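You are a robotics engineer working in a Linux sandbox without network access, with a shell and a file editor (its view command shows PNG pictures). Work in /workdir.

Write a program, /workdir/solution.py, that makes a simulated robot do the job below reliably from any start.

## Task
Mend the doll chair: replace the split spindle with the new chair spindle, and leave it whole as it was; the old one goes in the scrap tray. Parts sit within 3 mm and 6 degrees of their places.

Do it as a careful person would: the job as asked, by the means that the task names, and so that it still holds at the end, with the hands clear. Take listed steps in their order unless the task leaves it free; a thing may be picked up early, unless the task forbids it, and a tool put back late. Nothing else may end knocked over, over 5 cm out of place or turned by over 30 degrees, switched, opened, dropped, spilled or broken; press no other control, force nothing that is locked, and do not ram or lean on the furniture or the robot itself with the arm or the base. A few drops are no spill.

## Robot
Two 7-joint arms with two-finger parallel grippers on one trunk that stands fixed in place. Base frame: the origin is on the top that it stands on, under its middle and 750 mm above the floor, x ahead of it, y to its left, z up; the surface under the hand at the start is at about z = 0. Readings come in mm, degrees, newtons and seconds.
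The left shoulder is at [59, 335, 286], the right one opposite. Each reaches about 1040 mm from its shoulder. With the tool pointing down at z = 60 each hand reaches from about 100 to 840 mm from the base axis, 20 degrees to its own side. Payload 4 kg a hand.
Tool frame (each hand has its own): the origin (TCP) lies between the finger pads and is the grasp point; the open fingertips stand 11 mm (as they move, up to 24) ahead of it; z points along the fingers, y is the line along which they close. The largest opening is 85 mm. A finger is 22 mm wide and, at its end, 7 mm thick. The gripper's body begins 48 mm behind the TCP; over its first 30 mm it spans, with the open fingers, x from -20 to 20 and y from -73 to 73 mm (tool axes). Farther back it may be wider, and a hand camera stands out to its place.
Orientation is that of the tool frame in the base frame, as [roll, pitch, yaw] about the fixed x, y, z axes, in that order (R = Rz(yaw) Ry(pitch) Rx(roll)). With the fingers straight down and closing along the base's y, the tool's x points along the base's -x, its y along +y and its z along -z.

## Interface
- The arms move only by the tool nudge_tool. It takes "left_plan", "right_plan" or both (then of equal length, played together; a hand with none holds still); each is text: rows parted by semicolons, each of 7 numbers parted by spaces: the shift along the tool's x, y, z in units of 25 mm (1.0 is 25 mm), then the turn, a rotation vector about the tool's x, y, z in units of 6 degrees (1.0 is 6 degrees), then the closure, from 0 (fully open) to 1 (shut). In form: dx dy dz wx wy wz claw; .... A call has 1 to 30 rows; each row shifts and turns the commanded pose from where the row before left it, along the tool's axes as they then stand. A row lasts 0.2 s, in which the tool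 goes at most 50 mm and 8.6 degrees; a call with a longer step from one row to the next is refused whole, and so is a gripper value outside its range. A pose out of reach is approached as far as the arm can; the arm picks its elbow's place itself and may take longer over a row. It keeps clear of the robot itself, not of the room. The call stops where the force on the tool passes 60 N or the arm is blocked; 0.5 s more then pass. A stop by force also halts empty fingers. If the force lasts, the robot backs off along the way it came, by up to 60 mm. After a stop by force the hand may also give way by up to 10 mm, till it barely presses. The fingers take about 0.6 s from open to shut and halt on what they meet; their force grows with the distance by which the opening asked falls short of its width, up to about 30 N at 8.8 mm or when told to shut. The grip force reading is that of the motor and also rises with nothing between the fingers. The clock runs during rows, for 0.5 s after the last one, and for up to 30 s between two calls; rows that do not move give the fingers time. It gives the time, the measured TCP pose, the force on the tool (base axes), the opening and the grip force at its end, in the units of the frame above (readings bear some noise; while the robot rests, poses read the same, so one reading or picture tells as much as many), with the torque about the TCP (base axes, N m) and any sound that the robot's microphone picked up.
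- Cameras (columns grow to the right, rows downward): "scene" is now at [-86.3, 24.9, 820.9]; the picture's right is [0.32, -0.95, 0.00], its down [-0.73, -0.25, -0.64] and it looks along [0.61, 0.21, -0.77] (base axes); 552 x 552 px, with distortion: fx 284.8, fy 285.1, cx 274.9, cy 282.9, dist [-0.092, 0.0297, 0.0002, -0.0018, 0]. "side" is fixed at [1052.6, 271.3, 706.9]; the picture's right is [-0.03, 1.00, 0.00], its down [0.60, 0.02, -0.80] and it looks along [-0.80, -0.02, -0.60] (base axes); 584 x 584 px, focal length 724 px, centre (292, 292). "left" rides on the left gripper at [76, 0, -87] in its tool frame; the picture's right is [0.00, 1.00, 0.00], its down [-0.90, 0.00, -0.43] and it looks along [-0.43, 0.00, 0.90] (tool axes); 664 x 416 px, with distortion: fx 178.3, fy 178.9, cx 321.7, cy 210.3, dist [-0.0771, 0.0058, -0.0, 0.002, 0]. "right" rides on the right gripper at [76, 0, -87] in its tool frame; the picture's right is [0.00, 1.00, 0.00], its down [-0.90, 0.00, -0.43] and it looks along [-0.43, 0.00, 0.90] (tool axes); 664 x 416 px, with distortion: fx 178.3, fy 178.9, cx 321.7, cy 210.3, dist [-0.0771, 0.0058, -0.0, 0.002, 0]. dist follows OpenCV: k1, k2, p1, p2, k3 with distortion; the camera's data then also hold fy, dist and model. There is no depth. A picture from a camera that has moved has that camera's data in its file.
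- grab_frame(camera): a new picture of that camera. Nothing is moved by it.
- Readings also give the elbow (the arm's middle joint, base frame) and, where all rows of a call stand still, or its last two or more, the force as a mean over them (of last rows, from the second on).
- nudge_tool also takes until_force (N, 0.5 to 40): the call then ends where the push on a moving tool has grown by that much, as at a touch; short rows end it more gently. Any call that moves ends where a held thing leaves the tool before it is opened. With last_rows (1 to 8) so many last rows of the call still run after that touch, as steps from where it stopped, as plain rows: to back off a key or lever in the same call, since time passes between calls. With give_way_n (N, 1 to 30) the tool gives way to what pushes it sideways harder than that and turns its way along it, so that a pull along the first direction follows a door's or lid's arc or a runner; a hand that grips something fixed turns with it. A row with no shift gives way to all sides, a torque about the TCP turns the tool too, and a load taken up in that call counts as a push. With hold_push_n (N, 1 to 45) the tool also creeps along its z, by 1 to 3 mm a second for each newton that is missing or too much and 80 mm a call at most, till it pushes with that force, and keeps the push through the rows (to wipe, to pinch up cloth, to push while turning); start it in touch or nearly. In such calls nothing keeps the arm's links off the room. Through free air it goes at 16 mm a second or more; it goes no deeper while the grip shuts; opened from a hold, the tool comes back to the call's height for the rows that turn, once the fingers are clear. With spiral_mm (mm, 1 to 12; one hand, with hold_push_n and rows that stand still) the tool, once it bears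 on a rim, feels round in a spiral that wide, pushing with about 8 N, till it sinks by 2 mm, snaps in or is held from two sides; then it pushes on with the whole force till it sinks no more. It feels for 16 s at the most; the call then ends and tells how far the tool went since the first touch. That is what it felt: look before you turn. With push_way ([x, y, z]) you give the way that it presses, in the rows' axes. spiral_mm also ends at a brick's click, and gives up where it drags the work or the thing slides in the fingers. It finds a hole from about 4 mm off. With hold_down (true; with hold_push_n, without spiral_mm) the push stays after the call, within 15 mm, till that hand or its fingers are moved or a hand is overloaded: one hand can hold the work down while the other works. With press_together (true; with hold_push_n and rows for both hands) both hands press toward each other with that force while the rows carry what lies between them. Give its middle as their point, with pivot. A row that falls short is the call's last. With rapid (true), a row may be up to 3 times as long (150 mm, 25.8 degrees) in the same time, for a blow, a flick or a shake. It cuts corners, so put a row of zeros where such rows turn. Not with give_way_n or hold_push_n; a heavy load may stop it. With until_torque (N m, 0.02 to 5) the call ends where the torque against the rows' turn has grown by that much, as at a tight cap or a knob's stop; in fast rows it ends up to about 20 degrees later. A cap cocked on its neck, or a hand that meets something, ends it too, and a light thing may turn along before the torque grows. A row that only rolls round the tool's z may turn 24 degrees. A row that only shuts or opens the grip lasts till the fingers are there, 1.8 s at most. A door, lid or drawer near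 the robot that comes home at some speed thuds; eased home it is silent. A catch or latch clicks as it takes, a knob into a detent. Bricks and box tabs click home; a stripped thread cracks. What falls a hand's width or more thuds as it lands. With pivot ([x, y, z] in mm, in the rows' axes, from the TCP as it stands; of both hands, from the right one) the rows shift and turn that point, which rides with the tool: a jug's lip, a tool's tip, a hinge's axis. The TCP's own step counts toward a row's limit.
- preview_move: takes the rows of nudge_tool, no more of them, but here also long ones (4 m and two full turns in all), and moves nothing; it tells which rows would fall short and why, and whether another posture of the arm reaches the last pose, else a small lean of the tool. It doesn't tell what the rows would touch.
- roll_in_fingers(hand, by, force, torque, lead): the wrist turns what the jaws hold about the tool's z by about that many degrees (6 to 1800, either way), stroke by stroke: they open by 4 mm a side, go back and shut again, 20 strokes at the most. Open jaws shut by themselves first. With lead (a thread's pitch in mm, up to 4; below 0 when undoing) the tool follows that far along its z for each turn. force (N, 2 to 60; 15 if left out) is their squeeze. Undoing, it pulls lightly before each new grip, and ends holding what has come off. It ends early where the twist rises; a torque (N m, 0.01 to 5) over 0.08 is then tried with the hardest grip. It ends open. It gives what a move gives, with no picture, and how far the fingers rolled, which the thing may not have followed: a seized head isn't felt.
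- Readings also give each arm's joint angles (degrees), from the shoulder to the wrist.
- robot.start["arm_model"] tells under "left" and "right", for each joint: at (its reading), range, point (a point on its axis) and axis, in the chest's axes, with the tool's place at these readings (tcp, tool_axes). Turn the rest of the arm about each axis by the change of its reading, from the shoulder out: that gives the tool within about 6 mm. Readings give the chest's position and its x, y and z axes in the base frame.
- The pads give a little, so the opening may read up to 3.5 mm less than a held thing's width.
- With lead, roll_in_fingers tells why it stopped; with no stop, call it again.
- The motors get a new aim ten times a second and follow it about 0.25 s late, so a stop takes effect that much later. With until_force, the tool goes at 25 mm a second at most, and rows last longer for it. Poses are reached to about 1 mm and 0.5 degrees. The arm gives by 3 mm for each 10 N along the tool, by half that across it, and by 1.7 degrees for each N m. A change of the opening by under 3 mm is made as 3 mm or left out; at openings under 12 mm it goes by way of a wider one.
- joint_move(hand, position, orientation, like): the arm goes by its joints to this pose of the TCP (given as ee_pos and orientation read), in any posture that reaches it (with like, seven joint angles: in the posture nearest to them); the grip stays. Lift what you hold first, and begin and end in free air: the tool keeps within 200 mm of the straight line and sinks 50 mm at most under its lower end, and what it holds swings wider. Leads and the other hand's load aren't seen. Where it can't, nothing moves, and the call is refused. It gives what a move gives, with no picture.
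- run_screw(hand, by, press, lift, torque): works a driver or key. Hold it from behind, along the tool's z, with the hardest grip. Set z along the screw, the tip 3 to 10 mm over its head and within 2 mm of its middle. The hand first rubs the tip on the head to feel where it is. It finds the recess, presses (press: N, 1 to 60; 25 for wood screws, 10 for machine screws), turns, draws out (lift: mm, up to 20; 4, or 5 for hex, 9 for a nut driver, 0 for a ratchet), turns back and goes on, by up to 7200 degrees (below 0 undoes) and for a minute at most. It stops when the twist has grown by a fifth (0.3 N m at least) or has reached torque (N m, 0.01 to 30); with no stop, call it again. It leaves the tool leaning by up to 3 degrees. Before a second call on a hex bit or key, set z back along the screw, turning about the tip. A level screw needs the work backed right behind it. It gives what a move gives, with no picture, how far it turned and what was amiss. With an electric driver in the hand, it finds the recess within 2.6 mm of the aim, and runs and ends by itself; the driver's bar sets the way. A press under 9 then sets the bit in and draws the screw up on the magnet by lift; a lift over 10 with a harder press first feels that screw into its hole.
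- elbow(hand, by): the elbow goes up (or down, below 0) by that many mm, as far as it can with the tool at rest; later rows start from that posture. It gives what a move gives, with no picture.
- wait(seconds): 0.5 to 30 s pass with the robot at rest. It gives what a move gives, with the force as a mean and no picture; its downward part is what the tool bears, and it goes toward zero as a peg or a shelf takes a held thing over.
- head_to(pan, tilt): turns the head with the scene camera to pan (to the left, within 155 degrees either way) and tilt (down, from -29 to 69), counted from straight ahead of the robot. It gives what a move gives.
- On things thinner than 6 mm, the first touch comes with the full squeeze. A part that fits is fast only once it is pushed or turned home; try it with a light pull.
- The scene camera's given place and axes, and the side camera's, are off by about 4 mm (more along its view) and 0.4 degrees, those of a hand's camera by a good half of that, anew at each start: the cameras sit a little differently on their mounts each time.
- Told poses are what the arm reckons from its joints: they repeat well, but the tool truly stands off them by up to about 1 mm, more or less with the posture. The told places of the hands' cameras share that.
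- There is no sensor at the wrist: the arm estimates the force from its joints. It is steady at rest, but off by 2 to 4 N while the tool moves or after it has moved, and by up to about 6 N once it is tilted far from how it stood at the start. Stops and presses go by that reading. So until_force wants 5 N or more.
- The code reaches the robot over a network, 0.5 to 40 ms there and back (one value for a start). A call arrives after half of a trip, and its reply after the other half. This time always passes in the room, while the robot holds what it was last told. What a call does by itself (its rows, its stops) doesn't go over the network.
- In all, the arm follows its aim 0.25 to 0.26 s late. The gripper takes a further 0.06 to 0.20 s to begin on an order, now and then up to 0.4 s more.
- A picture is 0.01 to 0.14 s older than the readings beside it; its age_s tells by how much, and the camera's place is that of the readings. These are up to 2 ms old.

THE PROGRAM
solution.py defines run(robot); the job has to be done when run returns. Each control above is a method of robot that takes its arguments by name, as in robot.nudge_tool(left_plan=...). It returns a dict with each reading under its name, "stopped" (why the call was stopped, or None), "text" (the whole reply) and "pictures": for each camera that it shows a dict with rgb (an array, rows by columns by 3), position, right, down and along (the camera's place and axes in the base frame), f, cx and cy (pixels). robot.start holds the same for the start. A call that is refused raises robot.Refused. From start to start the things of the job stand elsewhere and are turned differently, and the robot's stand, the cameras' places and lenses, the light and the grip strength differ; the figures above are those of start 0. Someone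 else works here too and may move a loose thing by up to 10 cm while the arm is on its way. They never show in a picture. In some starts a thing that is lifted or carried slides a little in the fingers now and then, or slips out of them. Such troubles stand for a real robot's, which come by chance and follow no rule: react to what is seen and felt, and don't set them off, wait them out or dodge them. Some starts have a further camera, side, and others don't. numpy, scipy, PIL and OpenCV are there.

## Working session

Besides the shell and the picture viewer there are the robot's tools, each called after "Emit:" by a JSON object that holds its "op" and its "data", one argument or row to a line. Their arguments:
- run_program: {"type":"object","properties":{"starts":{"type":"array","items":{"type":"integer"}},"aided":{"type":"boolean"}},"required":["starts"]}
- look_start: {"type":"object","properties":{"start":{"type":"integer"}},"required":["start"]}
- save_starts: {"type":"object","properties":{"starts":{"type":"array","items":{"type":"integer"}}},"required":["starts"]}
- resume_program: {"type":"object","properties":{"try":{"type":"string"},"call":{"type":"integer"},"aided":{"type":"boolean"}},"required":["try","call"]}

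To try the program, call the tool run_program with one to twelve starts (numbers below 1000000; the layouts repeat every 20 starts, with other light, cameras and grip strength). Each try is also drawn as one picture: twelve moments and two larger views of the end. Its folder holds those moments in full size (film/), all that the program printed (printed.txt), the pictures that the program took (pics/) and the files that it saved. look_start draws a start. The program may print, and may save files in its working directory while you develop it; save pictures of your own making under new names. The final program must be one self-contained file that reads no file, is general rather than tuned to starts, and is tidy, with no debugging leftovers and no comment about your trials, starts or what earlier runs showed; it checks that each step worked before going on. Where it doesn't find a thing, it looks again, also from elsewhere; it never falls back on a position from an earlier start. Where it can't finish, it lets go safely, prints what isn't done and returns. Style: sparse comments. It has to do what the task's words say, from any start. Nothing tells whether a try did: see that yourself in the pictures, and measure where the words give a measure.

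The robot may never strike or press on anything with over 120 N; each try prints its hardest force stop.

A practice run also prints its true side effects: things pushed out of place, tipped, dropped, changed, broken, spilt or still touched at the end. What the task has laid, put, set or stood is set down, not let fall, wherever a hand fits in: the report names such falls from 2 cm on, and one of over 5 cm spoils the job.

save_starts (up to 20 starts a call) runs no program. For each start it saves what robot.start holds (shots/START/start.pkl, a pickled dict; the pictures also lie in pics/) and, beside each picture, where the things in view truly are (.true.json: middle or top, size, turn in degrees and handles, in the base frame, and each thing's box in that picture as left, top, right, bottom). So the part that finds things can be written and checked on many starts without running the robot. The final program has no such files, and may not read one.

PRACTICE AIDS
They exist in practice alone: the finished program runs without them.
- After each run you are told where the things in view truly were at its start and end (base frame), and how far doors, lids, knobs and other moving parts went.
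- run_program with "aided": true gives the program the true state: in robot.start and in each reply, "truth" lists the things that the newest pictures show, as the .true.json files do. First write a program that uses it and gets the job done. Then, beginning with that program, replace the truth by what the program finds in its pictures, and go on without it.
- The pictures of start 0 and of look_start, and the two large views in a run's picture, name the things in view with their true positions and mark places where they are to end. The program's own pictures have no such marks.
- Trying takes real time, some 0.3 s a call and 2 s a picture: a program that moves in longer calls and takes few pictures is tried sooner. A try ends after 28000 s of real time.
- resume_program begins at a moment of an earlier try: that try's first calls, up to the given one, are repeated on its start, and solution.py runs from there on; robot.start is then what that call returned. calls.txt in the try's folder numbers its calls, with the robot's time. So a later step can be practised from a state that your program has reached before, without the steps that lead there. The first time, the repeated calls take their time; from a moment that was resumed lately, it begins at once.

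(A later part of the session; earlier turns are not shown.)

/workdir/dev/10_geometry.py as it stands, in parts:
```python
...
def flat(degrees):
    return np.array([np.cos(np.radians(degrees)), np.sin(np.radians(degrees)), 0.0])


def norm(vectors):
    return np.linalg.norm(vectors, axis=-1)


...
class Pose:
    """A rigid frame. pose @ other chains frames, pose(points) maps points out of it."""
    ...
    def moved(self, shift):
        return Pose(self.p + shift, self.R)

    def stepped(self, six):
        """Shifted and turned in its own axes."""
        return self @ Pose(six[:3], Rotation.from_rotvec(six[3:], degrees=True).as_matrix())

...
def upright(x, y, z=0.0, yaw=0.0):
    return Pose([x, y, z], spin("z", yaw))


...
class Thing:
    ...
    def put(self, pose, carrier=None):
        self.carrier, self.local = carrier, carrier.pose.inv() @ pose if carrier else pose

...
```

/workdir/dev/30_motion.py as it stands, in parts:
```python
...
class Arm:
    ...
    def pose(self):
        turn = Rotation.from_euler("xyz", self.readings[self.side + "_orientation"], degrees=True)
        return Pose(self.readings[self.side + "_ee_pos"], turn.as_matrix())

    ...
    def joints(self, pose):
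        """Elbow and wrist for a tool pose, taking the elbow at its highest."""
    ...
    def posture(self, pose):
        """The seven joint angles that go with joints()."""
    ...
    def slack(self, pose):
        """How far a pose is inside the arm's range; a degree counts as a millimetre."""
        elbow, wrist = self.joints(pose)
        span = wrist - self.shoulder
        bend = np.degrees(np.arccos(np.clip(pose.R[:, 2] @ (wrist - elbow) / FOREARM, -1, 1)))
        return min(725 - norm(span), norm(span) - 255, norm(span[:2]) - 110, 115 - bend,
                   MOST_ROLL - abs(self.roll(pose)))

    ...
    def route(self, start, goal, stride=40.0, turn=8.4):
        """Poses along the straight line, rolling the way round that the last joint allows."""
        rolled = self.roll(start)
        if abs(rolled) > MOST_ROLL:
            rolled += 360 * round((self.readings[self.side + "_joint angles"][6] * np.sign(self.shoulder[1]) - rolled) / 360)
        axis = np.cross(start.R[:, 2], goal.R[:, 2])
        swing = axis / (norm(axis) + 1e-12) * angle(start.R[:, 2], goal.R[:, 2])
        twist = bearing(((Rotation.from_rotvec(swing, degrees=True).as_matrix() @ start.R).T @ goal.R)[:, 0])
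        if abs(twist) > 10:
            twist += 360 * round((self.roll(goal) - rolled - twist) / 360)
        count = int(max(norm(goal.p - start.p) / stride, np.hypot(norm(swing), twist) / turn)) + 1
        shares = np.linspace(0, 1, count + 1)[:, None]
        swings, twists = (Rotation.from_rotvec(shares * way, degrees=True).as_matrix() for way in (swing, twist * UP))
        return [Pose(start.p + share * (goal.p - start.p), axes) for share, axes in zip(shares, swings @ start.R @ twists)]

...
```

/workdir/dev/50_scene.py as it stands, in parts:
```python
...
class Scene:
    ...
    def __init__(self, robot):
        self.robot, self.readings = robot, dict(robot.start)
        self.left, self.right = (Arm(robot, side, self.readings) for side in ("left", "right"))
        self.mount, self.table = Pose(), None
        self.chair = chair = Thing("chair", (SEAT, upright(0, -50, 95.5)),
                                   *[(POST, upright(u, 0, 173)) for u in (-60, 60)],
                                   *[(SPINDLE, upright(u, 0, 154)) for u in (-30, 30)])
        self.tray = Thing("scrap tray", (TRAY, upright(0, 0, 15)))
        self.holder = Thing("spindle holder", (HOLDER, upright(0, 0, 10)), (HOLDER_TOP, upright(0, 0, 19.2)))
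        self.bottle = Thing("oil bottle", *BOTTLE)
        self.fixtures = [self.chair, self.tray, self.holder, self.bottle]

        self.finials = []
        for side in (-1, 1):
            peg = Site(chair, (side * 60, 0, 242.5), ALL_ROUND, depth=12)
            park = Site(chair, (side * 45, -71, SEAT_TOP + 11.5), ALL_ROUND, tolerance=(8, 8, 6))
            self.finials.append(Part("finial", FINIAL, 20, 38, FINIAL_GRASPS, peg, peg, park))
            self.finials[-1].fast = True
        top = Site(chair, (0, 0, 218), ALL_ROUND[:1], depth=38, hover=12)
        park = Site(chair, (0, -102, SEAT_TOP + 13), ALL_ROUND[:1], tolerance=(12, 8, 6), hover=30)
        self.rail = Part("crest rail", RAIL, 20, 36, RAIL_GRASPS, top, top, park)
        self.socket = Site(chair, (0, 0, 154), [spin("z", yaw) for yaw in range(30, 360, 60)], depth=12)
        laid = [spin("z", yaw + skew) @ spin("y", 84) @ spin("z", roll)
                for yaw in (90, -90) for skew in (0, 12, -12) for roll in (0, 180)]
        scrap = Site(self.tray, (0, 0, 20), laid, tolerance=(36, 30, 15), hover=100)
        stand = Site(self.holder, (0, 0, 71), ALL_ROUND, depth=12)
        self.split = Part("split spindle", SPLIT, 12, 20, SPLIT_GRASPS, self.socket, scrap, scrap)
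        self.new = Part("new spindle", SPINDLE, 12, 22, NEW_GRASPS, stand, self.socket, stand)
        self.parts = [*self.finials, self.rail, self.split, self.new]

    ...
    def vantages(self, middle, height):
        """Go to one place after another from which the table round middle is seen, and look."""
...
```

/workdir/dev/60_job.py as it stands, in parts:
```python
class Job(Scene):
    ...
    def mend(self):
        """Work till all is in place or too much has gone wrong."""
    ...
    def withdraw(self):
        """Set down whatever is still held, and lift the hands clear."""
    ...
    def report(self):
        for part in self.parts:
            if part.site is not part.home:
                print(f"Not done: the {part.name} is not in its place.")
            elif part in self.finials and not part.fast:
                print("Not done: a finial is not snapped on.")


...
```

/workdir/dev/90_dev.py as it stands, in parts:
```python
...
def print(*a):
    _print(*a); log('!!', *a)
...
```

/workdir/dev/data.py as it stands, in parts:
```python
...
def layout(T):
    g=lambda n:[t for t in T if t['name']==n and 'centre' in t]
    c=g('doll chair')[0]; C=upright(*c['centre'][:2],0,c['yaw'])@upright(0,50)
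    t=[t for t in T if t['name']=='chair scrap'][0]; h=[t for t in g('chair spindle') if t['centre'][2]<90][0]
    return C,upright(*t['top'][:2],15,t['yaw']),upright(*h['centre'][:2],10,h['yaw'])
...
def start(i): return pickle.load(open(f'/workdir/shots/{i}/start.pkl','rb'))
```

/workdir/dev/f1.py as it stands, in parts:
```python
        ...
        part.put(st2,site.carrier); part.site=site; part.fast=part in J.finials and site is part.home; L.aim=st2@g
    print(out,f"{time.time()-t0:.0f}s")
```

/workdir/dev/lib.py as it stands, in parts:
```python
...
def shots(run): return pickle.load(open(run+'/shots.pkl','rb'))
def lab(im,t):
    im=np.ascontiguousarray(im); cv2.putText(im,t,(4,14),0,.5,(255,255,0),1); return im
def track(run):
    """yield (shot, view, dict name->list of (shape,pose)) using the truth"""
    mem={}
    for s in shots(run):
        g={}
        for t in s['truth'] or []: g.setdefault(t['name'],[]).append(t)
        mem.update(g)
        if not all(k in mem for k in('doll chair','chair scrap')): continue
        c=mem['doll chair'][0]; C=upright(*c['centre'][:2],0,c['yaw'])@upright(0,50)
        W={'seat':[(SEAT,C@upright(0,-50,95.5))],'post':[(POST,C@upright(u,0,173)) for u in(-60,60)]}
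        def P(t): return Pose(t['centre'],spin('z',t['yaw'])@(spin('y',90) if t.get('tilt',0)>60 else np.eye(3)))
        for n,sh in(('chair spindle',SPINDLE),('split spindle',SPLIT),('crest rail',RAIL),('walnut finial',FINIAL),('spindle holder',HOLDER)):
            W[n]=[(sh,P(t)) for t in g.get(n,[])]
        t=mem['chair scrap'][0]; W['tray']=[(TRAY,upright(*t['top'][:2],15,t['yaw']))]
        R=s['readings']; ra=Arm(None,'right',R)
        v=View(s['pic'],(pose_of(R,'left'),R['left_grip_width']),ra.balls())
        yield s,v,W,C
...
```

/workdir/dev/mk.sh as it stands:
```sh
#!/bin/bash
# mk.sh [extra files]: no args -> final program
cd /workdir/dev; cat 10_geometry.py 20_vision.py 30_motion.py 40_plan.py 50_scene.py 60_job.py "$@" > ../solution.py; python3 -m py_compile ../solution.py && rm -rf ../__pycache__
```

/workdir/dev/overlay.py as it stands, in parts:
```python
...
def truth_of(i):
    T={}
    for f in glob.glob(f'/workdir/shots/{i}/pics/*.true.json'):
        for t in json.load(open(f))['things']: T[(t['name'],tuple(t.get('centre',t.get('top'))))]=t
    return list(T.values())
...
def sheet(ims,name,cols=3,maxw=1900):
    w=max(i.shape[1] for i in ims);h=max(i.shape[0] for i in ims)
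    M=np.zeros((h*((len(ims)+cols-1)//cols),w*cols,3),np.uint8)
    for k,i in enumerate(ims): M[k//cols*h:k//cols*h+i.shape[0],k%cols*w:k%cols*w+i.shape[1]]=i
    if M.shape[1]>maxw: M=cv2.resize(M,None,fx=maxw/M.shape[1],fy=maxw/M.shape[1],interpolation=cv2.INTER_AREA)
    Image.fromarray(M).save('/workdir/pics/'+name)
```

```bash
cd /workdir/dev; cat > f2.py <<'EOF'
# kinematic dry run of the whole job (no vision): f2.py first step [jitter seed]
exec(open('lib.py').read())
import sys,time
class Kin:
    class Refused(Exception): pass
    def __init__(s,i): s.start=start(i); s.rows=0; s.worst=99
    def set(s,arm,pose):
        R={arm.side+'_ee_pos':pose.p,arm.side+'_orientation':Rotation.from_matrix(pose.R).as_euler('xyz',degrees=True),arm.side+'_elbow':arm.joints(pose)[0],arm.side+'_joint angles':arm.posture(pose),'stopped':None,'text':''}
        return R
    def nudge_tool(s,left_plan=None,right_plan=None,until_force=0):
        J=s.J; arm=J.left if left_plan else J.right; pose=s.cmd.get(arm.side) or arm.pose
        for r in (left_plan or right_plan).split(';'):
            r=np.array(r.split(),float); assert norm(r[:3])*25<=50 and norm(r[3:6])*6<=8.6,r
            pose=pose.stepped(np.r_[r[:3]*25,r[3:6]*6]); s.rows+=1
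            if arm is J.left: s.worst=min(s.worst,arm.slack(pose))
        s.cmd[arm.side]=pose; R=s.set(arm,pose)
        near=min(J.parts,key=lambda p:norm(p.pose.p-pose.p)-40*(p.width<15 and pose.p[2]<215 and not J.rail.site is J.rail.home)) if not J.held else J.held
        R[arm.side+'_grip_width']=(s.target.width if arm is J.left else 0) if r[6]==1 else (1-r[6])*85.3
        R['text']='heard: snap' if until_force>15 else '' if until_force else 'heard: pop'
        return R
    def preview_move(s,**k): return dict(text='')
    def joint_move(s,hand,position,orientation,like):
        s.cmd[hand]=Pose(position,Rotation.from_euler('xyz',orientation,degrees=True).as_matrix()); return s.set(s.J.left,s.cmd[hand])
class Dry(Job):
    def look(s): return None
    def confirm(s,*a,**k): pass
    def press(s,*a): pass
    def seize(s,part,*a): s.robot.target=part; super().seize(part,*a)
    def find(s,thing,views,middle=None):
        if thing is s.chair:
            for _ in zip(range(2),s.vantages(middle,470)): pass
        thing.put(s.true[thing.name]); thing.lost=False
    def detect(s,views,thing,*a): s.find(thing,views)
    def spot_split(s,v): pass
    def go(s,goal):
        room=s.room(arm=s.right); travel=s.left.travel
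        super().go(goal)
def fit(*a,**k): pass
def support(*a): return 1
_cw=cheapest_way; LOG=[]
def cheapest_way(t,a,b):
    w=_cw(t,a,b)
    if w: LOG.append(max(t[c] for c in w[2:-2]) if len(w)>4 else 0)
    return w
class V: told=camera=Pose()
Dry.look=lambda s:V
rng=np.random.default_rng(int(sys.argv[3])) if len(sys.argv)>3 else None
for i in range(int(sys.argv[1]),20,int(sys.argv[2])):
    t0=time.time(); T=truth_of(i); C,t,h=layout(T); K=Kin(i); K.cmd={}; J=K.J=Dry(K); LOG.clear()
    b=[x for x in T if x['name']=='oil bottle']; b=b[0]['centre'] if b else (900,-300)
    J.true={'chair':C,'scrap tray':upright(*t.p[:2],0,t.yaw),'spindle holder':upright(*h.p[:2],0,h.yaw),'oil bottle':upright(*b[:2])}
    if rng:
        k=['chair','scrap tray','spindle holder'][i%3]
        for _ in range(100):
            new=J.true[k].moved(flat(rng.uniform(0,360))*rng.uniform(40,100))@upright(0,0,0,rng.uniform(-20,20)); P={**J.true,k:new}
            ctr={n:(p([0,-50,0]) if n=='chair' else p.p) for n,p in P.items()}; rad={'chair':100,'scrap tray':75,'spindle holder':35,'oil bottle':20}
            if all(norm(ctr[k]-ctr[n])>rad[k]+rad[n] for n in P if n!=k): J.true[k]=new; break
    J.mend(); J.withdraw(); J.report()
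    print(i,'rows',K.rows,'slack',round(K.worst,1),'tolls',np.sort(LOG)[-3:].round(),f'{time.time()-t0:.0f}s',flush=True)
EOF
export OMP_NUM_THREADS=1; (python3 f2.py 0 2 > /tmp/a 2>&1 & python3 f2.py 1 2 > /tmp/b 2>&1; wait); cat /tmp/a /tmp/b | uniq -c
```

```text
      1 0 rows 882 slack 8.8 tolls [11. 12. 13.] 4s
      1 2 rows 913 slack -4.2 tolls [12. 13. 19.] 3s
      1 4 rows 890 slack -5.4 tolls [11. 12. 13.] 3s
      1 6 rows 880 slack 3.4 tolls [11. 12. 13.] 4s
      1 8 rows 893 slack -2.5 tolls [11. 12. 13.] 4s
      1 10 rows 878 slack 1.1 tolls [11. 12. 13.] 3s
      1 12 rows 886 slack 1.9 tolls [11. 12. 13.] 3s
      1 14 rows 892 slack 3.8 tolls [11. 12. 13.] 5s
      1 16 rows 887 slack -11.2 tolls [11. 12. 13.] 4s
      1 18 rows 900 slack 8.7 tolls [11. 12. 13.] 4s
      1 1 rows 886 slack -3.8 tolls [11. 12. 13.] 4s
      1 3 rows 895 slack 1.9 tolls [11. 12. 13.] 4s
      1 5 rows 896 slack -7.5 tolls [11. 12. 13.] 4s
      1 7 rows 908 slack -3.1 tolls [11. 12. 13.] 3s
      1 9 rows 907 slack -6.6 tolls [11. 12. 13.] 4s
      1 11 rows 894 slack 5.7 tolls [12. 12. 13.] 5s
      1 13 rows 890 slack -11.8 tolls [11. 12. 13.] 4s
      1 15 rows 891 slack 1.9 tolls [11. 12. 13.] 5s
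      1 17 rows 912 slack -3.5 tolls [12. 13. 17.] 4s
      1 19 rows 895 slack 6.2 tolls [12. 13. 16.] 4s
```

```bash
cd /workdir/dev; python3 - <<'EOF'
s=open('f2.py').read()
s=s.replace("if arm is J.left: s.worst=min(s.worst,arm.slack(pose))","""if arm is J.left and arm.slack(pose)<s.worst:
                import traceback; s.worst=arm.slack(pose); s.where=' '.join(f.name for f in traceback.extract_stack()[2:-2])+f' {pose.p.round()} lean {pose.lean:.0f} '+str(np.round(arm.posture(pose)))""")
s=s.replace("f'{time.time()-t0:.0f}s',flush","K.where if K.worst<-1 else '',flush")
open('f2.py','w').write(s)
EOF
export OMP_NUM_THREADS=1; (python3 f2.py 0 2 > /tmp/a 2>&1 & python3 f2.py 1 2 > /tmp/b 2>&1; wait); cat /tmp/a /tmp/b | uniq -c | grep lean
```

```text
      1 2 rows 913 slack -4.2 tolls [12. 13. 19.] survey find vantages go go travel [363. 402. 436.] lean 0 [ -13.   -0.    0.   83.   -0.   97. -159.]
      1 4 rows 890 slack -5.4 tolls [11. 12. 13.] survey find vantages go go travel [369. 397. 451.] lean 0 [ -11.    1.    0.   79.   -0.  100. -160.]
      1 8 rows 893 slack -2.5 tolls [11. 12. 13.] survey find vantages go go travel [254. 286. 505.] lean 0 [ 14. -13.   0.  80.   0. 112. 158.]
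      1 16 rows 887 slack -11.2 tolls [11. 12. 13.] survey find vantages go go travel [290. 359. 471.] lean 1 [  -6.  -10.    0.   85.    0.  105. -166.]
      1 1 rows 886 slack -3.8 tolls [11. 12. 13.] survey find vantages go go travel [246. 293. 493.] lean 0 [ 13. -14.   0.  84.   0. 110. 159.]
      1 5 rows 896 slack -7.5 tolls [11. 12. 13.] survey find vantages go go travel [276. 370. 488.] lean 0 [  -9.  -11.    0.   83.   -0.  108. -162.]
      1 7 rows 908 slack -3.1 tolls [11. 12. 13.] survey find vantages go go travel [251. 288. 479.] lean 0 [ 14. -14.   0.  87.   0. 107. 158.]
      1 9 rows 907 slack -6.6 tolls [11. 12. 13.] survey find vantages go go travel [272. 373. 497.] lean 0 [ -10.  -11.    0.   81.   -0.  110. -162.]
      1 13 rows 890 slack -11.8 tolls [11. 12. 13.] survey find vantages go go travel [296. 355. 470.] lean 0 [  -5.   -9.    0.   85.   -0.  104. -167.]
      1 17 rows 912 slack -3.5 tolls [12. 13. 17.] survey find vantages go go travel [248. 291. 506.] lean 0 [ 13. -14.   0.  81.   0. 112. 159.]
```

```bash
cd /workdir/dev; sed -i "s/K.where if K.worst<-1 else ''/K.where if K.worst<-1 and 'vantages' not in K.where else '',J.true['chair'].p.round(),round(J.true['chair'].yaw)/" f2.py; export OMP_NUM_THREADS=1; (python3 f2.py 0 1 1 > /tmp/a 2>&1 & python3 f2.py 0 1 2 > /tmp/b 2>&1; wait); cat /tmp/a /tmp/b | uniq -c | grep -A1 -E "Trouble|Not|lean|Error" | cut -c1-180; ./mk.sh 90_dev.py
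```

```text
(no output)
```

Emit:
{"op": "run_program", "data": {
  "starts": [24,28,37,38,39,40],
  "aided": true
}}

```text
start 24: the program ran to its end; ended at 456 s after 308 calls; force stops 0; side effects: none; picture: runs/023_start24/film.png
truly, at the start (base frame, mm): doll chair middle [675.0, 288.0, 122.0], turned 117.0 degrees; chair spindle middle [644.0, 239.0, 154.0], turned 117.0 degrees; chair spindle middle [561.0, 438.0, 71.0], turned 6.0 degrees; chair spindle middle [617.0, 293.0, 154.0], turned 117.0 degrees; crest rail middle [630.0, 266.0, 218.0], turned 117.0 degrees; walnut finial middle [657.0, 212.0, 243.0], turned 117.0 degrees; walnut finial middle [604.0, 319.0, 243.0], turned 117.0 degrees; split spindle middle [630.0, 266.0, 154.0], turned 117.0 degrees; chair scrap top [457.0, 380.0, 5.0], turned 52.0 degrees; scrap tray middle [457.0, 380.0, 15.0], turned 52.0 degrees; oil bottle middle [513.0, 10.0, 45.0], turned 45.0 degrees; spindle holder middle [561.0, 438.0, 10.0], turned 6.0 degrees; oak gift tray middle [319.0, 88.0, 15.0], turned 45.0 degrees
truly, at the end (base frame, mm): doll chair middle [675.0, 288.0, 122.0], turned 117.0 degrees; chair spindle middle [644.0, 239.0, 154.0], turned 116.0 degrees; chair spindle middle [630.0, 266.0, 154.0], turned 57.0 degrees; chair spindle middle [617.0, 292.0, 154.0], turned 117.0 degrees; crest rail middle [630.0, 265.0, 218.0], turned 117.0 degrees; walnut finial middle [657.0, 212.0, 243.0], turned 139.0 degrees; walnut finial middle [603.0, 319.0, 243.0], turned 119.0 degrees; split spindle middle [457.0, 380.0, 12.0], turned -128.0 degrees; chair scrap top [457.0, 380.0, 5.0], turned 52.0 degrees; spindle holder middle [561.0, 438.0, 10.0], turned 6.0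 degrees; scrap tray middle [457.0, 380.0, 15.0], turned 52.0 degrees; beeswax tin middle [399.0, -105.0, 15.0], turned 45.0 degrees; wax brush middle [459.0, -45.0, 20.0], turned 45.0 degrees

start 28: the program ran to its end; ended at 411 s after 288 calls; force stops 0; side effects: none; picture: runs/023_start28/film.png
truly, at the start (base frame, mm): doll chair middle [501.0, 381.0, 122.0], turned 58.0 degrees; chair spindle middle [443.0, 382.0, 154.0], turned 58.0 degrees; chair spindle middle [623.0, 484.0, 71.0], turned 18.0 degrees; chair spindle middle [474.0, 433.0, 154.0], turned 58.0 degrees; crest rail middle [459.0, 408.0, 218.0], turned 58.0 degrees; walnut finial middle [427.0, 357.0, 243.0], turned 58.0 degrees; walnut finial middle [490.0, 459.0, 243.0], turned 58.0 degrees; split spindle middle [459.0, 408.0, 154.0], turned 58.0 degrees; chair scrap top [572.0, 130.0, 5.0], turned 89.0 degrees; oil bottle middle [478.0, -25.0, 45.0], turned 45.0 degrees; scrap tray middle [572.0, 130.0, 15.0], turned 89.0 degrees; wax brush middle [424.0, -80.0, 20.0], turned 45.0 degrees; oak gift tray middle [284.0, 53.0, 15.0], turned 45.0 degrees; beeswax tin middle [363.0, -140.0, 15.0], turned 45.0 degrees
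truly, at the end (base frame, mm): doll chair middle [502.0, 382.0, 122.0], turned 58.0 degrees; chair spindle middle [443.0, 383.0, 154.0], turned 58.0 degrees; chair spindle middle [459.0, 408.0, 154.0], turned 73.0 degrees; chair spindle middle [475.0, 434.0, 154.0], turned 58.0 degrees; crest rail middle [459.0, 409.0, 218.0], turned 58.0 degrees; walnut finial middle [427.0, 358.0, 243.0], turned -32.0 degrees; walnut finial middle [491.0, 460.0, 243.0], turned 59.0 degrees; split spindle middle [571.0, 130.0, 12.0], turned -91.0 degrees; chair scrap top [572.0, 130.0, 5.0], turned 89.0 degrees; spindle holder middle [623.0, 484.0, 10.0], turned 18.0 degrees; beeswax tin middle [363.0, -140.0, 15.0], turned 45.0 degrees; wax brush middle [424.0, -80.0, 20.0], turned 45.0 degrees; oil bottle middle [478.0, -25.0, 45.0], turned 45.0 degrees

start 37: the program ran to its end; ended at 456 s after 334 calls; force stops 0; side effects: none; picture: runs/023_start37/film.png
truly, at the start (base frame, mm): doll chair middle [544.0, 318.0, 122.0], turned 54.0 degrees; chair spindle middle [485.0, 322.0, 154.0], turned 54.0 degrees; chair spindle middle [517.0, 492.0, 71.0], turned 69.0 degrees; chair spindle middle [520.0, 371.0, 154.0], turned 54.0 degrees; crest rail middle [503.0, 347.0, 218.0], turned 54.0 degrees; walnut finial middle [468.0, 298.0, 243.0], turned 54.0 degrees; walnut finial middle [538.0, 395.0, 243.0], turned 54.0 degrees; split spindle middle [503.0, 347.0, 154.0], turned 54.0 degrees; chair scrap top [355.0, 406.0, 5.0], turned 23.0 degrees; oil bottle middle [478.0, -25.0, 45.0], turned 45.0 degrees; scrap tray middle [355.0, 406.0, 15.0], turned 23.0 degrees; wax brush middle [424.0, -80.0, 20.0], turned 45.0 degrees; oak gift tray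 middle [284.0, 53.0, 15.0], turned 45.0 degrees; beeswax tin middle [363.0, -140.0, 15.0], turned 45.0 degrees; spindle holder middle [517.0, 492.0, 10.0], turned 69.0 degrees
truly, at the end (base frame, mm): doll chair middle [542.0, 319.0, 122.0], turned 54.0 degrees; chair spindle middle [484.0, 324.0, 154.0], turned 54.0 degrees; chair spindle middle [501.0, 348.0, 154.0], turned 9.0 degrees; chair spindle middle [519.0, 372.0, 154.0], turned 52.0 degrees; crest rail middle [501.0, 348.0, 218.0], turned 54.0 degrees; walnut finial middle [466.0, 299.0, 243.0], turned -13.0 degrees; walnut finial middle [536.0, 397.0, 243.0], turned 55.0 degrees; split spindle middle [355.0, 406.0, 12.0], turned 23.0 degrees; chair scrap top [356.0, 406.0, 5.0], turned 24.0 degrees; spindle holder middle [517.0, 492.0, 10.0], turned 69.0 degrees; beeswax tin middle [363.0, -140.0, 15.0], turned 45.0 degrees; wax brush middle [424.0, -80.0, 20.0], turned 45.0 degrees; scrap tray middle [356.0, 406.0, 15.0], turned 24.0 degrees; oil bottle middle [478.0, -25.0, 45.0], turned 45.0 degrees
Trouble: the crest rail does not go into its place

start 38: the program ran to its end; ended at 412 s after 288 calls; force stops 0; side effects: none; picture: runs/023_start38/film.png
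truly, at the start (base frame, mm): doll chair middle [615.0, 299.0, 122.0], turned 30.0 degrees; chair spindle middle [564.0, 327.0, 154.0], turned 30.0 degrees; chair spindle middle [374.0, 510.0, 71.0], turned 48.0 degrees; chair spindle middle [616.0, 357.0, 154.0], turned 30.0 degrees; crest rail middle [590.0, 342.0, 218.0], turned 30.0 degrees; walnut finial middle [538.0, 312.0, 243.0], turned 30.0 degrees; walnut finial middle [642.0, 372.0, 243.0], turned 30.0 degrees; split spindle middle [590.0, 342.0, 154.0], turned 30.0 degrees; chair scrap top [471.0, 111.0, 5.0], turned 156.0 degrees; oil bottle middle [407.0, -25.0, 45.0], turned 45.0 degrees; scrap tray middle [471.0, 111.0, 15.0], turned 156.0 degrees; wax brush middle [353.0, -80.0, 20.0], turned 45.0 degrees; oak gift tray middle [213.0, 53.0, 15.0], turned 45.0 degrees; beeswax tin middle [293.0, -140.0, 15.0], turned 45.0 degrees
truly, at the end (base frame, mm): doll chair middle [615.0, 300.0, 122.0], turned 30.0 degrees; chair spindle middle [564.0, 329.0, 154.0], turned 29.0 degrees; chair spindle middle [590.0, 343.0, 154.0], turned 104.0 degrees; chair spindle middle [616.0, 358.0, 154.0], turned 30.0 degrees; crest rail middle [590.0, 343.0, 218.0], turned 30.0 degrees; walnut finial middle [538.0, 314.0, 243.0], turned -61.0 degrees; walnut finial middle [643.0, 373.0, 243.0], turned 30.0 degrees; split spindle middle [470.0, 111.0, 12.0], turned -36.0 degrees; chair scrap top [471.0, 111.0, 5.0], turned 156.0 degrees; oil bottle middle [407.0, -25.0, 45.0], turned 45.0 degrees; wax brush middle [353.0, -80.0, 20.0], turned 45.0 degrees; beeswax tin middle [293.0, -140.0, 15.0], turned 45.0 degrees

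start 39: the program ran to its end; ended at 407 s after 280 calls; force stops 0; side effects: none; picture: runs/023_start39/film.png
truly, at the start (base frame, mm): doll chair middle [536.0, 259.0, 122.0], turned 9.0 degrees; chair spindle middle [498.0, 304.0, 154.0], turned 9.0 degrees; chair spindle middle [460.0, 444.0, 71.0], turned 67.0 degrees; chair spindle middle [558.0, 313.0, 154.0], turned 9.0 degrees; crest rail middle [528.0, 309.0, 218.0], turned 9.0 degrees; walnut finial middle [469.0, 299.0, 243.0], turned 9.0 degrees; walnut finial middle [587.0, 318.0, 243.0], turned 9.0 degrees; split spindle middle [528.0, 309.0, 154.0], turned 9.0 degrees; chair scrap top [304.0, 383.0, 5.0], turned 54.0 degrees; oil bottle middle [407.0, -25.0, 45.0], turned 45.0 degrees; wax brush middle [353.0, -80.0, 20.0], turned 45.0 degrees; scrap tray middle [304.0, 383.0, 15.0], turned 54.0 degrees; beeswax tin middle [293.0, -140.0, 15.0], turned 45.0 degrees; oak gift tray middle [213.0, 53.0, 15.0], turned 45.0 degrees; spindle holder middle [460.0, 444.0, 10.0], turned 67.0 degrees
truly, at the end (base frame, mm): doll chair middle [537.0, 261.0, 122.0], turned 8.0 degrees; chair spindle middle [500.0, 306.0, 154.0], turned 8.0 degrees; chair spindle middle [530.0, 310.0, 154.0], turned 128.0 degrees; chair spindle middle [559.0, 314.0, 154.0], turned 8.0 degrees; crest rail middle [529.0, 310.0, 218.0], turned 8.0 degrees; walnut finial middle [470.0, 302.0, 243.0], turned -93.0 degrees; walnut finial middle [589.0, 319.0, 243.0], turned 32.0 degrees; split spindle middle [304.0, 383.0, 12.0], turned 42.0 degrees; chair scrap top [304.0, 383.0, 5.0], turned 54.0 degrees; oil bottle middle [407.0, -25.0, 45.0], turned 45.0 degrees; wax brush middle [353.0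, -80.0, 20.0], turned 45.0 degrees; spindle holder middle [460.0, 444.0, 10.0], turned 67.0 degrees; beeswax tin middle [293.0, -140.0, 15.0], turned 45.0 degrees

start 40: the program ran to its end; ended at 443 s after 299 calls; force stops 0; side effects: none; picture: runs/023_start40/film.png
truly, at the start (base frame, mm): doll chair middle [594.0, 217.0, 122.0], turned 54.0 degrees; chair spindle middle [536.0, 223.0, 154.0], turned 54.0 degrees; chair spindle middle [571.0, 433.0, 71.0], turned 63.0 degrees; chair spindle middle [572.0, 271.0, 154.0], turned 54.0 degrees; crest rail middle [554.0, 247.0, 218.0], turned 54.0 degrees; walnut finial middle [518.0, 199.0, 243.0], turned 54.0 degrees; walnut finial middle [590.0, 295.0, 243.0], turned 54.0 degrees; split spindle middle [554.0, 247.0, 154.0], turned 54.0 degrees; chair scrap top [459.0, 346.0, 5.0], turned 130.0 degrees; oil bottle middle [407.0, -25.0, 45.0], turned 45.0 degrees; wax brush middle [353.0, -80.0, 20.0], turned 45.0 degrees; oak gift tray middle [213.0, 53.0, 15.0], turned 45.0 degrees; beeswax tin middle [293.0, -140.0, 15.0], turned 45.0 degrees
truly, at the end (base frame, mm): doll chair middle [592.0, 218.0, 122.0], turned 53.0 degrees; chair spindle middle [534.0, 225.0, 154.0], turned 53.0 degrees; chair spindle middle [552.0, 249.0, 154.0], turned 8.0 degrees; chair spindle middle [571.0, 272.0, 154.0], turned 53.0 degrees; crest rail middle [553.0, 249.0, 218.0], turned 53.0 degrees; walnut finial middle [516.0, 201.0, 243.0], turned -15.0 degrees; walnut finial middle [589.0, 296.0, 243.0], turned 53.0 degrees; split spindle middle [460.0, 348.0, 12.0], turned -49.0 degrees; chair scrap top [459.0, 346.0, 5.0], turned 130.0 degrees; spindle holder middle [571.0, 433.0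, 10.0], turned 63.0 degrees; scrap tray middle [459.0, 346.0, 15.0], turned 130.0 degrees; oil bottle middle [407.0, -25.0, 45.0], turned 45.0 degrees; wax brush middle [353.0, -80.0, 20.0], turned 45.0 degrees; beeswax tin middle [293.0, -140.0, 15.0], turned 45.0 degrees
```

```bash
cd /workdir/dev; python3 sm.py 023 9 | cut -c1-200; grep -h "bottle" ../runs/023_*/log.txt; grep -B3 -A16 "crest rail held -> (0, 0, 218)" ../runs/023_start37/log.txt | head -30 | cut -c1-140
```

```text
start24 ['end 308 456.3 cpu 50 mount [ 3.1 -2.4  3.9]'] cha.36 fin.36 fin*.20 cre.62 cre*.28 spl.36 spl*.23 scr.46 spi.42 new.33 new*.29
      ? detect chair 3 True 0.34 [630.6 265.4   0. ] 0 e [-0.5  1.5  0. ] 4s
      ? detect chair 3 True 0.42 [630.7 266.1   0. ] 0 e [-0.7  1.1  0. ] 4s
start28 ['end 288 410.5 cpu 43 mount [ 0.5 -4.1 -1.7]'] cha.29 fin.37 fin*.19 cre.62 cre*.65 spl.23 spl*.14 scr.60 spi.42 new.18 new*.14
start37 ['end 334 455.7 cpu 43 mount [-1.2  2.8 -0.4]'] cha.30 fin.41 fin*.21 cre.16 cre*.13 spl.35 spl*.13 scr.22 spi.38 new.26 new*.12
        30 crest* s0.13 d2.3/6.4 e[  4.1   7.1 -14. ]
        31 chair s0.61 d1.4/0.2 e[-0.2 -0.9  0. ] crest* s0.57 d6.0/0.1 e[  0.9   2.9 -14. ]
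    !! Trouble: the crest rail does not go into its place
       5 touches in step 222 327.6 crest rail held -> (0, 0, 218) w 20.0 [ 15  3
        32 chair s0.79 d0.6/0.3 e[-0.7 -0.6  0. ] crest* s0.74 d5.6/0.3 e[-0.7 -0.3 -0.1]
start38 ['end 288 411.5 cpu 43 mount [ 0.6 -0.7  4.1]'] cha.28 fin.43 fin*.19 cre.76 cre*.77 spl.32 spl*.16 scr.63 spi.43 new.22 new*.28
start39 ['end 280 406.6 cpu 42 mount [0.5 2.9 0.8]'] cha.36 fin.42 fin*.18 cre.73 cre*.79 spl.40 spl*.20 scr.31 spi.41 new.39 new*.27
start40 ['end 299 443.4 cpu 52 mount [ 2.4  0.1 -0.9]'] cha.33 fin.39 fin*.26 cre.59 cre*.68 spl.36 spl*.19 scr.44 spi.44 new.31 new*.23
      ? detect chair 3 True 0.4 [552.6 248.4   0. ] 0 e [ 1.2 -1.6  0. ] 4s
      ? detect chair 3 True 0.3 [552.  249.4   0. ] 0 e [ 0.8 -1.6  0. ] 5s
  ? detect oil bottle 5 False False [0. 0. 0.] 0 e [513.  10.   0.] 8s
  ? detect oil bottle 5 True 0.31 [476.6 -32.3   0. ] 0 e [1.4 7.3 0. ] 8s
  ? detect oil bottle 5 False False [0. 0. 0.] 0 e [478. -25.   0.] 9s
  ? detect oil bottle 5 True 0.36 [404.9 -25.5   0. ] 0 e [2.1 0.5 0. ] 8s
  ? detect oil bottle 5 False False [0. 0. 0.] 0 e [407. -25.   0.] 8s
  ? detect oil bottle 5 False False [0. 0. 0.] 0 e [407. -25.   0.] 9s
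step 207 308.3 crest rail  -> (0, 0, 218) w 21.6 [-14  22 -15  89   6  70  92]
    29 chair s0.39 d0.5/0.1 e[0.1 0.2 0. ] crest s0.16 d0.2/0.0 e[5.5 7.2 0. ]
    30 crest* s0.13 d2.3/6.4 e[  4.1   7.1 -14. ]
step 222 327.6 crest rail held -> (0, 0, 218) w 20.0 [ 15  36  18  80 -12  66 -49]
    31 chair s0.61 d1.4/0.2 e[-0.2 -0.9  0. ] crest* s0.57 d6.0/0.1 e[  0.9   2.9 -14. ]
      # 231 336.9 nudge stopped in row 5 (left hand): touch
      # 237 342.7 nudge stopped in row 9 (left hand): touch
      # 243 348.4 nudge stopped in row 8 (left hand): touch
      # 249 353.9 nudge stopped in row 7 (left hand): touch
      # 255 359.5 nudge stopped in row 7 (left hand): touch
!! Trouble: the crest rail does not go into its place
step 256 360.2 crest rail held -> (0, 0, 218) w 20.0 [ 18  17  21  93  -1  68 -52]
    32 chair s0.79 d0.6/0.3 e[-0.7 -0.6  0. ] crest* s0.74 d5.6/0.3 e[-0.7 -0.3 -0.1]
      # 266 374.0 nudge stopped in row 3 (left hand): touch
    33 chair s0.76 d0.6/0.1 e[-0.2 -0.4  0. ] crest s0.77 d1.0/0.1 e[-0.4  0.3  0.1]
step 270 377.1 finial  -> (-60, 0, 242.5) w 36.4 [ 19  16  21  93   0  68 -54]
    34 chair s0.36 d0.7/0.0 e[ 0.4 -0.2  0. ] finia s0.52 d0.9/0.0 e[0.  0.  0.5]
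    35 finia* s0.27 d0.6/0.0 e[ 0.4 -0.2 -0.2]
step 287 394.9 finial held -> (-60, 0, 242.5) w 19.5 [ 12  31   8  94  -5  55 -13]
    36 chair s0.52 d0.6/0.0 e[-0.1 -0.6  0. ] finia* s0.34 d0.2/0.0 e[ 0.7 -0.3  0. ]
      # 296 408.1 nudge stopped in row 21 (left hand): touch
      # 297 411.6 nudge heard: snap | stopped in row 15 (left hand): touch
    37 chair s0.56 d2.2/0.2 e[ 0.  -0.4  0. ] finia s0.48 d2.5/0.2 e[ 0.7 -0.6  0.5]
step 302 415.6 finial  -> (60, 0, 242.5) w 37.7 [ 11  15   8  90  -2  76 -12]
    38 chair s0.50 d0.3/0.1 e[ 0.1 -0.2  0. ] finia s0.65 d1.1/0.1 e[-0.2  0.3  0.5]
    39 finia* s0.21 d1.2/0.0 e[0.4 0.4 0.7]
step 318 432.6 finial held -> (60, 0, 242.5) w 20.8 [ 3 37  8 83 -6 61 -4]
    40 chair s0.41 d0.1/0.1 e[ 0.2 -0.3  0. ] finia* s0.27 d0.5/0.0 e[ 0.6 -0.3  0.7]
```

```bash
cd /workdir/dev; cat > a8.py <<'EOF'
exec(open('lib.py').read())
S=shots('/workdir/runs/023_start37')
for k in range(17,33):
    s=S[k]; g=lambda n:[(t['centre'],t['yaw'],t.get('tilt')) for t in s['truth'] if t['name']==n]
    print(k,s['n'],s['tag'][8:30],g('crest rail'),g('doll chair'),s['readings']['left_ee_pos'],s['readings']['left_grip_width'])
sheet([lab(S[k]['pic']['rgb'].copy(),str(k)) for k in (19,20,28,29,30,31)],'a1.png',3)
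EOF
export OMP_NUM_THREADS=1; python3 a8.py; sed -n '/^    28 /,/^    30 /p' ../runs/023_start37/log.txt;  grep -n "" ../runs/023_start37/calls.txt | sed -n 208,224p | cut -c1-200
```

```text
17 133 crest rail [([503.0, 346.0, 270.0], 55.0, 0)] [([544.0, 317.0, 122.0], 55.0, 0)] [503.4, 346.5, 287.5] 20.0
18 136 chair,crest rail [([586.0, 287.0, 147.0], 55.0, 0)] [([544.0, 317.0, 122.0], 55.0, 0)] [586.4, 288.0, 164.5] 20.0
19 145 chair,crest rail [([593.0, 294.0, 116.0], 55.0, 0)] [([545.0, 318.0, 122.0], 54.0, 0)] [587.6, 287.5, 179.3] 36.4
20 151 chair,split spindle [([593.0, 294.0, 116.0], 55.0, 0)] [([545.0, 318.0, 122.0], 54.0, 0)] [464.3, 375.5, 236.3] 20.3
21 162 split spindle [([593.0, 294.0, 116.0], 55.0, 0)] [([545.0, 318.0, 122.0], 54.0, 0)] [494.8, 352.8, 235.6] 12.0
22 167 scrap tray,split spind [([593.0, 294.0, 116.0], 55.0, 0)] [([545.0, 318.0, 122.0], 54.0, 0)] [377.3, 355.9, 136.6] 12.0
23 174 scrap tray,split spind [([593.0, 294.0, 116.0], 55.0, 0)] [([545.0, 318.0, 122.0], 54.0, 0)] [386.0, 335.5, 71.0] 19.5
24 180 spindle holder,new spi [([593.0, 294.0, 116.0], 55.0, 0)] [([545.0, 318.0, 122.0], 54.0, 0)] [518.3, 492.6, 173.0] 22.9
25 191 new spindle [([593.0, 294.0, 116.0], 55.0, 0)] [([545.0, 318.0, 122.0], 54.0, 0)] [517.6, 491.5, 152.2] 12.0
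26 194 chair,new spindle [([593.0, 294.0, 116.0], 55.0, 0)] [([545.0, 318.0, 122.0], 54.0, 0)] [503.8, 346.0, 392.0] 12.0
27 197 chair [([593.0, 294.0, 116.0], 55.0, 0)] [([545.0, 318.0, 122.0], 54.0, 0)] [503.1, 346.1, 235.2] 12.0
28 207 chair,new spindle [([593.0, 294.0, 116.0], 55.0, 0)] [([545.0, 318.0, 122.0], 54.0, 0)] [503.9, 347.4, 254.7] 21.6
29 211 chair,crest rail [([593.0, 294.0, 116.0], 55.0, 0)] [([545.0, 318.0, 122.0], 54.0, 0)] [587.4, 287.0, 180.5] 35.6
30 222 crest rail [([593.0, 293.0, 152.0], 54.0, 0)] [([545.0, 318.0, 122.0], 54.0, 0)] [588.0, 286.3, 186.1] 20.0
31 225 chair,crest rail [([510.0, 355.0, 256.0], 54.0, 0)] [([544.0, 318.0, 122.0], 54.0, 1)] [503.2, 346.0, 289.4] 20.0
32 259 chair,crest rail [([505.0, 353.0, 268.0], 54.0, 0)] [([544.0, 318.0, 122.0], 55.0, 0)] [497.2, 342.0, 288.0] 20.0
    28 chair s0.43 d0.0/0.0 e[-0.4  0.   0. ] new s s0.40 d0.3/0.1 e[-0.3  0.   0. ]
step 207 308.3 crest rail  -> (0, 0, 218) w 21.6 [-14  22 -15  89   6  70  92]
    29 chair s0.39 d0.5/0.1 e[0.1 0.2 0. ] crest s0.16 d0.2/0.0 e[5.5 7.2 0. ]
    30 crest* s0.13 d2.3/6.4 e[  4.1   7.1 -14. ]
208:208 309.7 s nudge_tool
209:209 313.9 s nudge_tool
210:210 314.9 s wait
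211:211 314.9 s grab_frame
212:212 316.0 s nudge_tool
213:213 316.7 s nudge_tool
214:214 319.2 s nudge_tool
215:215 319.9 s nudge_tool
216:216 320.7 s nudge_tool
217:217 321.4 s nudge_tool
218:218 322.1 s nudge_tool
219:219 323.2 s nudge_tool
220:220 326.5 s nudge_tool
221:221 327.6 s wait
222:222 327.6 s grab_frame
223:223 330.2 s nudge_tool
224:224 331.2 s wait
```

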